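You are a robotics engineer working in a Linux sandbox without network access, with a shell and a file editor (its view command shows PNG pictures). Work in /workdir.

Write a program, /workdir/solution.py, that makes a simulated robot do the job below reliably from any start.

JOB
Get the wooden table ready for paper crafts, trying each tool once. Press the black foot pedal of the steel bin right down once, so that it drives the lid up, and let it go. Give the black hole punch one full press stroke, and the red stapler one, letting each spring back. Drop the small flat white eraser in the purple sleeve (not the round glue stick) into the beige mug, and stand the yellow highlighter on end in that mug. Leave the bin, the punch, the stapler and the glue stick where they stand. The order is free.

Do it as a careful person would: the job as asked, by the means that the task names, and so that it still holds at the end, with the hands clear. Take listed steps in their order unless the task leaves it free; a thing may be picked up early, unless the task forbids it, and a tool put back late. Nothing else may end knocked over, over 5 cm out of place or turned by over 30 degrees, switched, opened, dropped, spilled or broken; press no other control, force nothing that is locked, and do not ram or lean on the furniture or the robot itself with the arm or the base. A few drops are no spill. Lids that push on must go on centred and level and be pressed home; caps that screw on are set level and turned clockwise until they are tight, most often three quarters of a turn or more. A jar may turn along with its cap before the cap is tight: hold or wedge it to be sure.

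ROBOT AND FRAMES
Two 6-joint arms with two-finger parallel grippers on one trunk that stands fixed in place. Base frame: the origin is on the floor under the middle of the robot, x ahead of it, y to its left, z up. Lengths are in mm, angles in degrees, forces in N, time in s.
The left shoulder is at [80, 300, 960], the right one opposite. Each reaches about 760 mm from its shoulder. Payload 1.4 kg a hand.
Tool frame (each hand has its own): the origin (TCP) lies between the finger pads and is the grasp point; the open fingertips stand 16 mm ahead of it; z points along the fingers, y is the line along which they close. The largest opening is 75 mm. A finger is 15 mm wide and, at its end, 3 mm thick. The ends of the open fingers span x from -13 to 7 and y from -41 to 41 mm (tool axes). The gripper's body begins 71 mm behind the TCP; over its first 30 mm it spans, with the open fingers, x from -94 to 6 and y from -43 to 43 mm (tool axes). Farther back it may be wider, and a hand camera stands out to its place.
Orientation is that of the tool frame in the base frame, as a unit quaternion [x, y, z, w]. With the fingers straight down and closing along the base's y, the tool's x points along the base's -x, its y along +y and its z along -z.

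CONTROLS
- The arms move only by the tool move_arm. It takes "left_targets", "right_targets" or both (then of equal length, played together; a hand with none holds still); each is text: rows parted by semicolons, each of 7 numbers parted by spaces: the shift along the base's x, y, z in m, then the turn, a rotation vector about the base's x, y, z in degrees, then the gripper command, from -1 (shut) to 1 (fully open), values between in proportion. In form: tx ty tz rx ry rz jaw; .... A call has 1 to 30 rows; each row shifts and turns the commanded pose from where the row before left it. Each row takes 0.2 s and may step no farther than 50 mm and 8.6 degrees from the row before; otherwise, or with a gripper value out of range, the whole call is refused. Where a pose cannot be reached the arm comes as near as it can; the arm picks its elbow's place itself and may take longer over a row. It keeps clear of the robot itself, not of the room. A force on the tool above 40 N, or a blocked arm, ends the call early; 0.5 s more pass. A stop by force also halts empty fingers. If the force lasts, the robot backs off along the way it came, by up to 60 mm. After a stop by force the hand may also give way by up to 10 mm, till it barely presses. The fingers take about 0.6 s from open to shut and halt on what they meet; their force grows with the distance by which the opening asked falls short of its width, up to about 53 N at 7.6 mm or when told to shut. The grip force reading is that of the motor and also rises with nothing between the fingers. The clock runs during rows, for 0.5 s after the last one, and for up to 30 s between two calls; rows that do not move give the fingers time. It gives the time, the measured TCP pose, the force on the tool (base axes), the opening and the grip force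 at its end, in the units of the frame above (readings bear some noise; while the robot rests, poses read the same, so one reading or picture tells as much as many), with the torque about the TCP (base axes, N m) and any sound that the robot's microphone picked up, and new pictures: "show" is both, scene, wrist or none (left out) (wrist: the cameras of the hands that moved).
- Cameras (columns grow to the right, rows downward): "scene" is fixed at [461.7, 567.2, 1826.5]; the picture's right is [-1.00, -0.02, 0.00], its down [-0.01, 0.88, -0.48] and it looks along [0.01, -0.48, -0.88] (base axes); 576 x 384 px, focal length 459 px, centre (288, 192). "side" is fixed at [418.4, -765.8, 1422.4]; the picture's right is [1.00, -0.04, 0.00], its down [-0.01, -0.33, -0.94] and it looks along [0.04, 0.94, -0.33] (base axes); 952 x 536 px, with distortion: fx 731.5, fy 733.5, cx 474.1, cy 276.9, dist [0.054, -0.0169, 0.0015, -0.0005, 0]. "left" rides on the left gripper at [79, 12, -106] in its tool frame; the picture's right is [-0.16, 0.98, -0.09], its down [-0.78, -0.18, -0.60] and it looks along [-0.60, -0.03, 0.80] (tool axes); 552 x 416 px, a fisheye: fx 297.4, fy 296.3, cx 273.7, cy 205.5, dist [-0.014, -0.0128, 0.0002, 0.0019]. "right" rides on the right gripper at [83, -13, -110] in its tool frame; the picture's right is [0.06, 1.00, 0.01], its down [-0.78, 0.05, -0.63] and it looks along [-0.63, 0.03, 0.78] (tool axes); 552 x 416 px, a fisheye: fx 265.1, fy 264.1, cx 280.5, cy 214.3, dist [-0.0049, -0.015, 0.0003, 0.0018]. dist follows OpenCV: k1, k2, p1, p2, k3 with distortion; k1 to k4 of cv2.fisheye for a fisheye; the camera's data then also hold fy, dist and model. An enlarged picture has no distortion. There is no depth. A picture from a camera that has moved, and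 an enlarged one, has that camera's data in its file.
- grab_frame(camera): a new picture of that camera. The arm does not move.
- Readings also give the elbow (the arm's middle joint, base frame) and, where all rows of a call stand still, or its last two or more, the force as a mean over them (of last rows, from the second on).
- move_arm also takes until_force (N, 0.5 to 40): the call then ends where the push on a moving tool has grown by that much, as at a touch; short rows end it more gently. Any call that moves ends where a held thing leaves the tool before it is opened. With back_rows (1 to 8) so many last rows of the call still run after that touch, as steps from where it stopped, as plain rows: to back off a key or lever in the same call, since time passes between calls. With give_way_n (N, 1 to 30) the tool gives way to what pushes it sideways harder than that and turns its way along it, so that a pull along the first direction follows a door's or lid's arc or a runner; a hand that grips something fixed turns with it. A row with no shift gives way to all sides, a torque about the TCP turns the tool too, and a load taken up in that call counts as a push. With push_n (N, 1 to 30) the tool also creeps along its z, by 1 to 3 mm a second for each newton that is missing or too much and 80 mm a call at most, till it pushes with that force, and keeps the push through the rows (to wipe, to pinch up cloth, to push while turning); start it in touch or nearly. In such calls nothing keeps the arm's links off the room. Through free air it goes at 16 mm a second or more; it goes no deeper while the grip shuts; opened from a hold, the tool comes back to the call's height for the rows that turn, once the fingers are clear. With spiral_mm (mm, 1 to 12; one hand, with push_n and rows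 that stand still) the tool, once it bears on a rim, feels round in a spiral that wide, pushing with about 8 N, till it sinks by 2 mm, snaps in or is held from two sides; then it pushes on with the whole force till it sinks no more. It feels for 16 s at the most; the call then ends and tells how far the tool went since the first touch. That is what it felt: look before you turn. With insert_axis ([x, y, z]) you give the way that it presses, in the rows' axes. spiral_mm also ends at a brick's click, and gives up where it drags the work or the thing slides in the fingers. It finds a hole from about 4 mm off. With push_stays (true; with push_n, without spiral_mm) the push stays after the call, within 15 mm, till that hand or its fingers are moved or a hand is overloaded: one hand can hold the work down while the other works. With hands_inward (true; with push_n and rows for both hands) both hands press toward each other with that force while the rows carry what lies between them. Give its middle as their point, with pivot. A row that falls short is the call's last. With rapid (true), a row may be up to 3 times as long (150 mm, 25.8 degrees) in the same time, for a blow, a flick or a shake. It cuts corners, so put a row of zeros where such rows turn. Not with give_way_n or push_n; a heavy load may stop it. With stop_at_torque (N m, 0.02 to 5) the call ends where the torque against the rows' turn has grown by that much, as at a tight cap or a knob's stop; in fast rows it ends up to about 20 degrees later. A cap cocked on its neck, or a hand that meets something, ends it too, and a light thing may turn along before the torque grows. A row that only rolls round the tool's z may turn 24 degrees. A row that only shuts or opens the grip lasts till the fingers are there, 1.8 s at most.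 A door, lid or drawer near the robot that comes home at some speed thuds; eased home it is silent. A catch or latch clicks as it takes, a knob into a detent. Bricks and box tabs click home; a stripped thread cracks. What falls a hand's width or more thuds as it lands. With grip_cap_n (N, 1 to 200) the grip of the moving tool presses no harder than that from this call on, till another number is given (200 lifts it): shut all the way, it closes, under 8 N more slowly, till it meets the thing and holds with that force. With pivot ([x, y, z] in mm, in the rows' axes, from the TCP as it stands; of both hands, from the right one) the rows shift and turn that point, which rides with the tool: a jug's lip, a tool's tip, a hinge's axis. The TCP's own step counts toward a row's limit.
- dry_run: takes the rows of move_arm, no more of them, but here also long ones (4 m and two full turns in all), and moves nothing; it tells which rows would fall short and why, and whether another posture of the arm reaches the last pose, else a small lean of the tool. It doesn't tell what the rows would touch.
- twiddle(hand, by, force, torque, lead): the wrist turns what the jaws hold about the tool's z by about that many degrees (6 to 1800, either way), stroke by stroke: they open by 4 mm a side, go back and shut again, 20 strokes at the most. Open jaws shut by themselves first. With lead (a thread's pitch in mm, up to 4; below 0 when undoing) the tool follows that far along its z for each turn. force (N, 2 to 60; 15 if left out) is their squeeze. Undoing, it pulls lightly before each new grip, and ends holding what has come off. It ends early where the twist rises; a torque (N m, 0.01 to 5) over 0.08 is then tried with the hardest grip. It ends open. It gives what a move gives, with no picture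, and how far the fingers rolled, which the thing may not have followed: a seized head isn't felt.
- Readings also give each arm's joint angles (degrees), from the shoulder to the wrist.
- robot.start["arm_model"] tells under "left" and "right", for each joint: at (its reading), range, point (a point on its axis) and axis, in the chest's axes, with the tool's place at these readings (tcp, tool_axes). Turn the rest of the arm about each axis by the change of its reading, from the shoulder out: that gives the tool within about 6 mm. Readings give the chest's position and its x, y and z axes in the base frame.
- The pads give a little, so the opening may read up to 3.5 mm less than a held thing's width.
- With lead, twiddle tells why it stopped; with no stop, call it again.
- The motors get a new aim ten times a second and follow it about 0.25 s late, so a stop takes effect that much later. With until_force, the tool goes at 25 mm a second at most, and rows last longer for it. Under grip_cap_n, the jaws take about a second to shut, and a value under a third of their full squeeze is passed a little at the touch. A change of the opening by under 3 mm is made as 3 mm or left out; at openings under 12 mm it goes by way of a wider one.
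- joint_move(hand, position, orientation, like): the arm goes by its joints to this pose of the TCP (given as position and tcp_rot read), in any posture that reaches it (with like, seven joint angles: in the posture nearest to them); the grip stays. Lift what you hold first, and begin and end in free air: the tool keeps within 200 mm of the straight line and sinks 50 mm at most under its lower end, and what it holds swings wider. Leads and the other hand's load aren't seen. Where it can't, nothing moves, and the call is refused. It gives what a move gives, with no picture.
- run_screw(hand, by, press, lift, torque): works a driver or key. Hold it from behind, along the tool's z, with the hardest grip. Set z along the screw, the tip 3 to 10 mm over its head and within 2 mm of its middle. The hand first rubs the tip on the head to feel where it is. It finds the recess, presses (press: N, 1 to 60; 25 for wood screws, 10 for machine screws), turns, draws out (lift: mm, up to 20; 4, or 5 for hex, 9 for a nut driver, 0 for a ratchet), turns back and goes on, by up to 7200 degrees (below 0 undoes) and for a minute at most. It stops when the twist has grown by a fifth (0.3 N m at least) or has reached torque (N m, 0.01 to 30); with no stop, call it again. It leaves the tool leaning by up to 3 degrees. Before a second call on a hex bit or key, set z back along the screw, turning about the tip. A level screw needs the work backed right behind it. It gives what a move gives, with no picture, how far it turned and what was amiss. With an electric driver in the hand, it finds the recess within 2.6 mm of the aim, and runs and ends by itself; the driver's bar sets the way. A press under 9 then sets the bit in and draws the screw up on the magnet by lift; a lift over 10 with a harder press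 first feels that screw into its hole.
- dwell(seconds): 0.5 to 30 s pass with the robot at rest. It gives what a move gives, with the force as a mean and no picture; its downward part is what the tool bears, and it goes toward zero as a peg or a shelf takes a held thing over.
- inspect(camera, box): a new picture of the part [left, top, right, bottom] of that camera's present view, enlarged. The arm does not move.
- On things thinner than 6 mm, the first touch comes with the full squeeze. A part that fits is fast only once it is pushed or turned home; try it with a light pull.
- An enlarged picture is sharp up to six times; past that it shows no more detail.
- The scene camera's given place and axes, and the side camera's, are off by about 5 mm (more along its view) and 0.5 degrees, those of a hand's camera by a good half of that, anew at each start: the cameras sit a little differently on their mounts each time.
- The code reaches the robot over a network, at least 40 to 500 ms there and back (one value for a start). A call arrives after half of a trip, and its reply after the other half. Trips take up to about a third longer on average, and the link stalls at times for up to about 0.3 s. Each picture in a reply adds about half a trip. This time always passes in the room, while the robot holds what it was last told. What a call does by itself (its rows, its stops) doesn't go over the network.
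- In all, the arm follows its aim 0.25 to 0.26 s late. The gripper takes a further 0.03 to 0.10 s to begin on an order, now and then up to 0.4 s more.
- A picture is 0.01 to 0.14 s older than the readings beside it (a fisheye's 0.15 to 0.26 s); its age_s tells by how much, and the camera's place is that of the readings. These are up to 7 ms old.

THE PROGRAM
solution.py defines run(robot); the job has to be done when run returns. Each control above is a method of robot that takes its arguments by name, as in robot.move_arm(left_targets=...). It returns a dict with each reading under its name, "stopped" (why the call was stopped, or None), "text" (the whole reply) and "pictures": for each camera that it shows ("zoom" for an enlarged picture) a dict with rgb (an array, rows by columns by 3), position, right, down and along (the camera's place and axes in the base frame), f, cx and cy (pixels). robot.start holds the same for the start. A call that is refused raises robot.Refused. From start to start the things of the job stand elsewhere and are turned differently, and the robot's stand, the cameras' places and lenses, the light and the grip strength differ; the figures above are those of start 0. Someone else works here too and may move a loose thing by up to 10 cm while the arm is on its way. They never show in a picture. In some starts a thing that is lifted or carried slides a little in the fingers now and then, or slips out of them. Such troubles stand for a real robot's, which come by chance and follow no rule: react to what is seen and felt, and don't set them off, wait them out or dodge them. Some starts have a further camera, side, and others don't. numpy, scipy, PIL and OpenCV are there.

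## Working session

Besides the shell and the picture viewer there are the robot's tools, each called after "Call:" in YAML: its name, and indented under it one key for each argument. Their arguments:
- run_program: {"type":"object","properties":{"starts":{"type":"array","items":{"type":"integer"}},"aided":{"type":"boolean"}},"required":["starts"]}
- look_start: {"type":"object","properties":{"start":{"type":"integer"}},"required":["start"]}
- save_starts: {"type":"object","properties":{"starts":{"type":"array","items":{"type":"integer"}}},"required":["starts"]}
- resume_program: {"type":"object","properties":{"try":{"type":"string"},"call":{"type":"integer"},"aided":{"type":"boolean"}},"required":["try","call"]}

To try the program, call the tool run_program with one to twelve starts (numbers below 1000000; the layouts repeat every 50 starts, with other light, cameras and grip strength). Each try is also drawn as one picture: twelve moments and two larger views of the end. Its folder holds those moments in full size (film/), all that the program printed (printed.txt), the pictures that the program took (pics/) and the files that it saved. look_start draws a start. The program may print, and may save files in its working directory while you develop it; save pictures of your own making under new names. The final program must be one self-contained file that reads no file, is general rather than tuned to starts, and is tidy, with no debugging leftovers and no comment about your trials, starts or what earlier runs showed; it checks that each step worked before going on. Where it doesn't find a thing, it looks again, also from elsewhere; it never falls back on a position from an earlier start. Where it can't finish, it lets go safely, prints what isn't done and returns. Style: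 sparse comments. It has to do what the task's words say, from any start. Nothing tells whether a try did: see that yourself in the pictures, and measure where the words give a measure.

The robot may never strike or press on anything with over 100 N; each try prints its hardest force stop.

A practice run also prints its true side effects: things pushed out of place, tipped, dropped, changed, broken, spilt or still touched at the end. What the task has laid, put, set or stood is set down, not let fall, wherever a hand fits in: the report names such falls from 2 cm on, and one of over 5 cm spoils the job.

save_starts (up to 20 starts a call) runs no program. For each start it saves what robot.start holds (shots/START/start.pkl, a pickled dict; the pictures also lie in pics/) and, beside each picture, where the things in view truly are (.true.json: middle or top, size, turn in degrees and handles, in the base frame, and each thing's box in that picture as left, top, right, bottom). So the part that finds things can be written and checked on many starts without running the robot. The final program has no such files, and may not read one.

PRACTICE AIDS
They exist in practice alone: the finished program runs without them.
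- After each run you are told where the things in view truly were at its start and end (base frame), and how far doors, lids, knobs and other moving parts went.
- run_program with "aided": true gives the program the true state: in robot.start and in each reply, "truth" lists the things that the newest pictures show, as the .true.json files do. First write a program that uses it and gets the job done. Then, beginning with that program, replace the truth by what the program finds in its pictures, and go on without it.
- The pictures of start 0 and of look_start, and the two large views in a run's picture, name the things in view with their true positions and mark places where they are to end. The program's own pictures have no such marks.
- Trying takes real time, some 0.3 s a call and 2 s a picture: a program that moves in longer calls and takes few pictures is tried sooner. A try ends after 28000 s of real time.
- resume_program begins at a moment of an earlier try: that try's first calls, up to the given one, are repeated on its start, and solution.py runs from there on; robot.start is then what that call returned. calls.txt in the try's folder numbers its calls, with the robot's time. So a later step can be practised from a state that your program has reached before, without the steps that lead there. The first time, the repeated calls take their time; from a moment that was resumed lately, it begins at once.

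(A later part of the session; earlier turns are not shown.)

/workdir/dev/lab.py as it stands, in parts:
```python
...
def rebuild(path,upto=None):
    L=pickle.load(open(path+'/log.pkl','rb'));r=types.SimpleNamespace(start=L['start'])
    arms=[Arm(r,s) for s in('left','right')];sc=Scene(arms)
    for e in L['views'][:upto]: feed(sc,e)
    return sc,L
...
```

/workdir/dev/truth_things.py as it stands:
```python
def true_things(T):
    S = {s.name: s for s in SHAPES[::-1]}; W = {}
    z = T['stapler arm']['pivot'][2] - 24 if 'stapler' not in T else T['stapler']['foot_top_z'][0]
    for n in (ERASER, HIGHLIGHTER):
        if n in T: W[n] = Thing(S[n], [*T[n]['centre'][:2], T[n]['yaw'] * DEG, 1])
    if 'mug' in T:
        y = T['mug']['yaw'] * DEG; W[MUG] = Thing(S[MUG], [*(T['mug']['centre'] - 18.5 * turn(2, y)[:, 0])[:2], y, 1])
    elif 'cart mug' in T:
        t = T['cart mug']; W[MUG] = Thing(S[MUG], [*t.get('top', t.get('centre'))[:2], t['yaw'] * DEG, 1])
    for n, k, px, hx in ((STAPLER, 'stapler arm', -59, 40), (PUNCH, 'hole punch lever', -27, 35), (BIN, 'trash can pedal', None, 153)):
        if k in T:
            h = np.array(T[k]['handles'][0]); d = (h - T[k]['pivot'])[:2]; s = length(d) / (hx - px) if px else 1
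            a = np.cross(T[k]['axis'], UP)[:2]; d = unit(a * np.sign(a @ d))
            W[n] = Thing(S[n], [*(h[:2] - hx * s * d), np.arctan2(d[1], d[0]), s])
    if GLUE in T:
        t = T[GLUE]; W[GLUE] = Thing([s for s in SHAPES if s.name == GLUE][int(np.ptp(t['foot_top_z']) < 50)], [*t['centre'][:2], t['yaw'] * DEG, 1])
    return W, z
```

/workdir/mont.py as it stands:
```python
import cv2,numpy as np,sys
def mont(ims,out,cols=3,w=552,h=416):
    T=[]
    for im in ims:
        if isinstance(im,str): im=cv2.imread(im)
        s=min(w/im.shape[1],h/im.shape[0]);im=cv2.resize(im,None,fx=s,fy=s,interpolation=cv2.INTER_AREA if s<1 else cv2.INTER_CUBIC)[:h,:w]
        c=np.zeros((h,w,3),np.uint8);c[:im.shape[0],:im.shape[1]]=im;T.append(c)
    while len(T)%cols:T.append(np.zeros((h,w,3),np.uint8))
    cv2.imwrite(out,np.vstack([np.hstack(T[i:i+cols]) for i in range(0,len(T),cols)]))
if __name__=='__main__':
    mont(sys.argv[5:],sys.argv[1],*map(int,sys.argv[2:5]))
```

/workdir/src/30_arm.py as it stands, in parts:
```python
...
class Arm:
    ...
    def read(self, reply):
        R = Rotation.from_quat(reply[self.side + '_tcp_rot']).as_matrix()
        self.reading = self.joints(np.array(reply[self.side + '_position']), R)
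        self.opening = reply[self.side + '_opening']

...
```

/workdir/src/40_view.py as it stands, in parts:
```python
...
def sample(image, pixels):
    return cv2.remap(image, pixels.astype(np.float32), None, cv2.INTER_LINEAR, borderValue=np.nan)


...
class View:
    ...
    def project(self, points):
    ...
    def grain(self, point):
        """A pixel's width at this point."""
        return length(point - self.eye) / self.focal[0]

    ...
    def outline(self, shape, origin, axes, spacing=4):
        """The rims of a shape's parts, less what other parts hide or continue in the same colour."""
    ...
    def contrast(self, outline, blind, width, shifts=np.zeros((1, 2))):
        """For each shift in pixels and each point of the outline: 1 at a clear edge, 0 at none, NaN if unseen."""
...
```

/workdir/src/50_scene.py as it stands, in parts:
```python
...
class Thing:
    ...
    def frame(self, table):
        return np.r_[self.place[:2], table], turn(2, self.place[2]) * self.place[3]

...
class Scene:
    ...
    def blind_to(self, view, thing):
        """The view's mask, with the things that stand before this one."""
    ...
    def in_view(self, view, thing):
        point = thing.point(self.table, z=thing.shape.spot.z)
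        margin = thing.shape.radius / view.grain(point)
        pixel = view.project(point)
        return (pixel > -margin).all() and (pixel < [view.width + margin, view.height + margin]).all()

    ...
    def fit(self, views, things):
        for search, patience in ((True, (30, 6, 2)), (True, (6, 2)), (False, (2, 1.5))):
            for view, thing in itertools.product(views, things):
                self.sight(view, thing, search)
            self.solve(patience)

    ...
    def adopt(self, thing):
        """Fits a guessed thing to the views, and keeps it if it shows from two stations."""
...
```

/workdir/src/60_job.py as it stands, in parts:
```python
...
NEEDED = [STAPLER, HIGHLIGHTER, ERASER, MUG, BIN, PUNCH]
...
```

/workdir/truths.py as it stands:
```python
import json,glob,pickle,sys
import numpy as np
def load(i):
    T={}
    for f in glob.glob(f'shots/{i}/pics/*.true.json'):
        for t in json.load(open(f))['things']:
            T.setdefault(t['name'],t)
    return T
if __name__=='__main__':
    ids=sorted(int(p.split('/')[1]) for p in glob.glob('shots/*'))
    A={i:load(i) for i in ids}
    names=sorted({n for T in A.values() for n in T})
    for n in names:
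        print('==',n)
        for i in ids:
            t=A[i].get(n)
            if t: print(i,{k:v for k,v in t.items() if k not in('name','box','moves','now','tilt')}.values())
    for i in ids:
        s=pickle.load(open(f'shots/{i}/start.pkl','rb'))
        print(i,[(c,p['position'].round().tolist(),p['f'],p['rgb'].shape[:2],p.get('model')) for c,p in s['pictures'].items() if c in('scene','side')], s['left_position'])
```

View /workdir/view/v2.png

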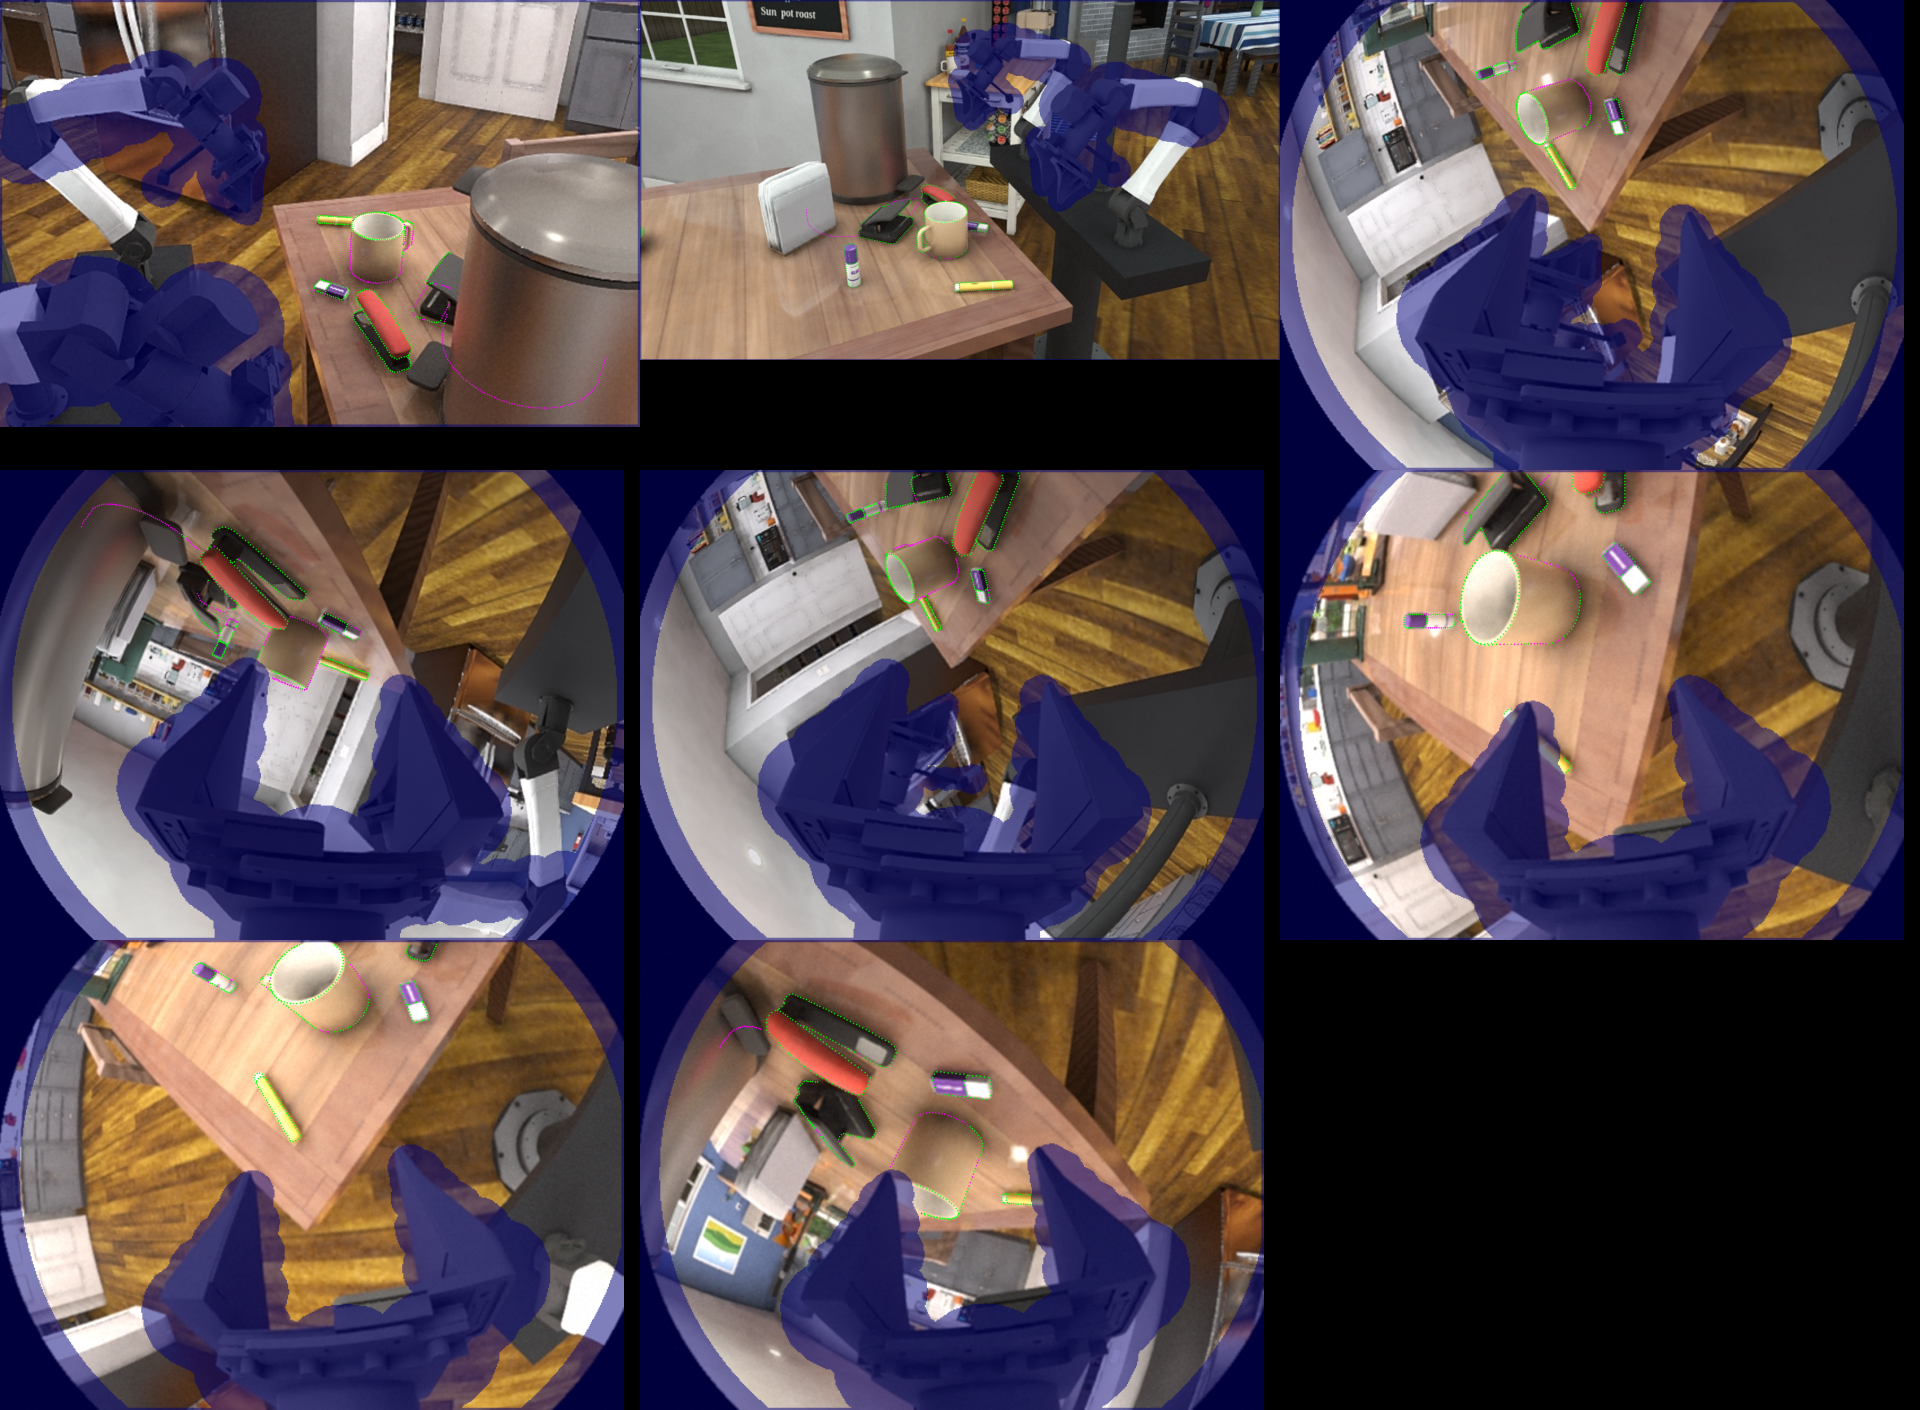

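```bash
cd /workdir && cat > dev/t2.py <<'E'
exec(open('dev/lab.py').read())
D={}
for p in sorted(glob.glob('runs/008_*')):
    sc,L=rebuild(p,8);W,z=true_things(L['truth'])
    for n in NEEDED: sc.adopt(W[n]) or print(p,n,'not adopted');sc.things[n]=W[n]
    sc.fit(sc.views,list(sc.things.values()))
    for v in sc.views:
        im=cv2.GaussianBlur(v.rgb.astype(np.float32),(0,0),.7)
        for n,t in sc.things.items():
            if not sc.in_view(v,t): continue
            o=v.outline(t.shape,*t.frame(sc.table));ok=np.isfinite(v.contrast(o,sc.blind_to(v,t),3)[0]);w=max(3,1.6*v.grain(o.points[0]))
            a,b=(sample(im,v.project(o.points+d*o.normals)[None])[0] for d in(-w,w))
            for k in set(o.parts): D.setdefault((n,min(k,2)),[]).append((p,a[ok&(o.parts==k)],b[ok&(o.parts==k)]))
pickle.dump(D,open('dev/pairs.pkl','wb'))
E
python3 dev/t2.py; cat > dev/t3.py <<'E'
import pickle,numpy as np
D=pickle.load(open('dev/pairs.pkl','rb'))
np.set_printoptions(precision=2,suppress=True,linewidth=190)
def ev(key,f):
    per={}
    for p,a,b in D[key]:
        if len(a): per.setdefault(p,[]).append(np.clip(f(*a.T)-f(*b.T),-.3,1))
    noise=np.mean(np.concatenate([np.clip(abs(f(*b[2:].T)-f(*b[:-2].T)),0,1) for p,a,b in D[key] if len(a)>3]))
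    m=np.array([np.concatenate(v).mean() for v in per.values()]);return f'{m.mean():.2f} min {m.min():.2f} n {noise:.2f}'
for name,f in dict(cream=lambda r,g,b:np.log(np.maximum(3*g-r-b,0)+30)/.14,
  **{f'h{k}_{w}_{s}':(lambda r,g,b,k=k,w=w,s=s:(np.log(g+30)+k*(g-w*r-(1-w)*b)/(g+50))/s) for k,s in((5,.2),(10,.3),(20,.55)) for w in(.55,.7,.85)}).items():
    print(name,*[ev(k,f)+' |' for k in(('mug',1),('mug',2),('eraser',1),('highlighter',1))])
E
python3 dev/t3.py
```

```text
runs/008_start15 bin not adopted
cream 0.68 min 0.43 n 0.46 | 0.73 min 0.50 n 0.53 | 0.88 min 0.76 n 0.59 | 0.80 min 0.62 n 0.73 |
h5_0.55_0.2 0.67 min 0.43 n 0.40 | 0.77 min 0.55 n 0.49 | 0.89 min 0.77 n 0.59 | 0.80 min 0.61 n 0.69 |
h5_0.7_0.2 0.66 min 0.42 n 0.42 | 0.77 min 0.54 n 0.51 | 0.93 min 0.83 n 0.60 | 0.84 min 0.72 n 0.71 |
h5_0.85_0.2 0.65 min 0.40 n 0.43 | 0.76 min 0.52 n 0.53 | 0.95 min 0.87 n 0.61 | 0.92 min 0.81 n 0.74 |
h10_0.55_0.3 0.67 min 0.43 n 0.36 | 0.81 min 0.62 n 0.46 | 0.90 min 0.77 n 0.57 | 0.79 min 0.63 n 0.65 |
h10_0.7_0.3 0.66 min 0.41 n 0.39 | 0.80 min 0.58 n 0.49 | 0.94 min 0.87 n 0.60 | 0.83 min 0.72 n 0.69 |
h10_0.85_0.3 0.65 min 0.39 n 0.42 | 0.78 min 0.54 n 0.53 | 0.96 min 0.91 n 0.62 | 0.91 min 0.79 n 0.72 |
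h20_0.55_0.55 0.66 min 0.43 n 0.32 | 0.83 min 0.65 n 0.42 | 0.88 min 0.77 n 0.56 | 0.77 min 0.59 n 0.63 |
h20_0.7_0.55 0.64 min 0.41 n 0.36 | 0.81 min 0.60 n 0.46 | 0.94 min 0.88 n 0.58 | 0.82 min 0.69 n 0.65 |
h20_0.85_0.55 0.63 min 0.39 n 0.40 | 0.78 min 0.55 n 0.51 | 0.96 min 0.92 n 0.61 | 0.90 min 0.78 n 0.70 |
```

```bash
cd /workdir && python3 - <<'E'
import pickle,numpy as np
for s in(1,2):
    for name,rows in pickle.load(open(f'runs/006_start{s}/log.pkl','rb')):
        print(s,name,' '.join(f"{r[0]:.0f}:{-r[1][2]:.0f}/{r[4][0]}" for r in rows))
E
```

```text
1 stapler arm 0:-0/-0.0 2:-1/-0.0 4:-1/-0.0 6:-0/0.2 8:3/1.5 10:7/3.0 12:12/5.4 14:15/6.7 16:19/8.6 18:23/9.0 20:24/9.0 22:29/9.0 24:32/9.0 26:-0/-0.0
1 hole punch lever 0:-7/-0.0 2:-6/-0.0 4:-5/0.3 6:0/2.8 8:5/5.0 10:9/7.0 12:14/9.5 14:17/11.6 16:24/14.5 18:28/16.0 20:-6/-0.0
1 trash can pedal 0:1/0.0 2:6/0.0 4:8/0.0 6:10/0.0 8:15/1.0 10:38/6.5 12:43/6.5 14:50/6.5 16:30/6.2
2 stapler arm 0:-5/0.1 2:-6/-0.0 4:-5/-0.0 6:-2/1.3 8:1/2.5 10:3/3.4 12:7/5.6 14:11/7.3 16:15/9.0 18:15/9.0 20:16/9.0 22:18/9.0 24:19/9.0 26:20/9.0 28:24/9.0 30:25/9.0 32:26/9.0 24:22/9.0 16:15/9.0 12:11/7.2 8:5/4.8 4:-2/1.1 0:-6/-0.0
2 hole punch lever 0:-6/-0.0 2:-7/-0.0 4:-6/0.1 6:-1/3.2 8:4/6.6 10:8/9.7 12:13/12.7 14:19/15.9 16:20/16.0 18:21/16.0 20:24/16.0 22:26/16.0 24:31/16.0 26:32/16.0 28:33/16.0 30:1/3.0
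2 trash can pedal 0:-6/0.0 2:-5/0.0 4:-3/0.0 6:-3/0.0 8:-1/0.0 10:3/0.7 12:16/3.7 14:30/6.5 16:34/6.5 18:38/6.5 20:41/6.5 22:43/6.5 24:17/5.2
```

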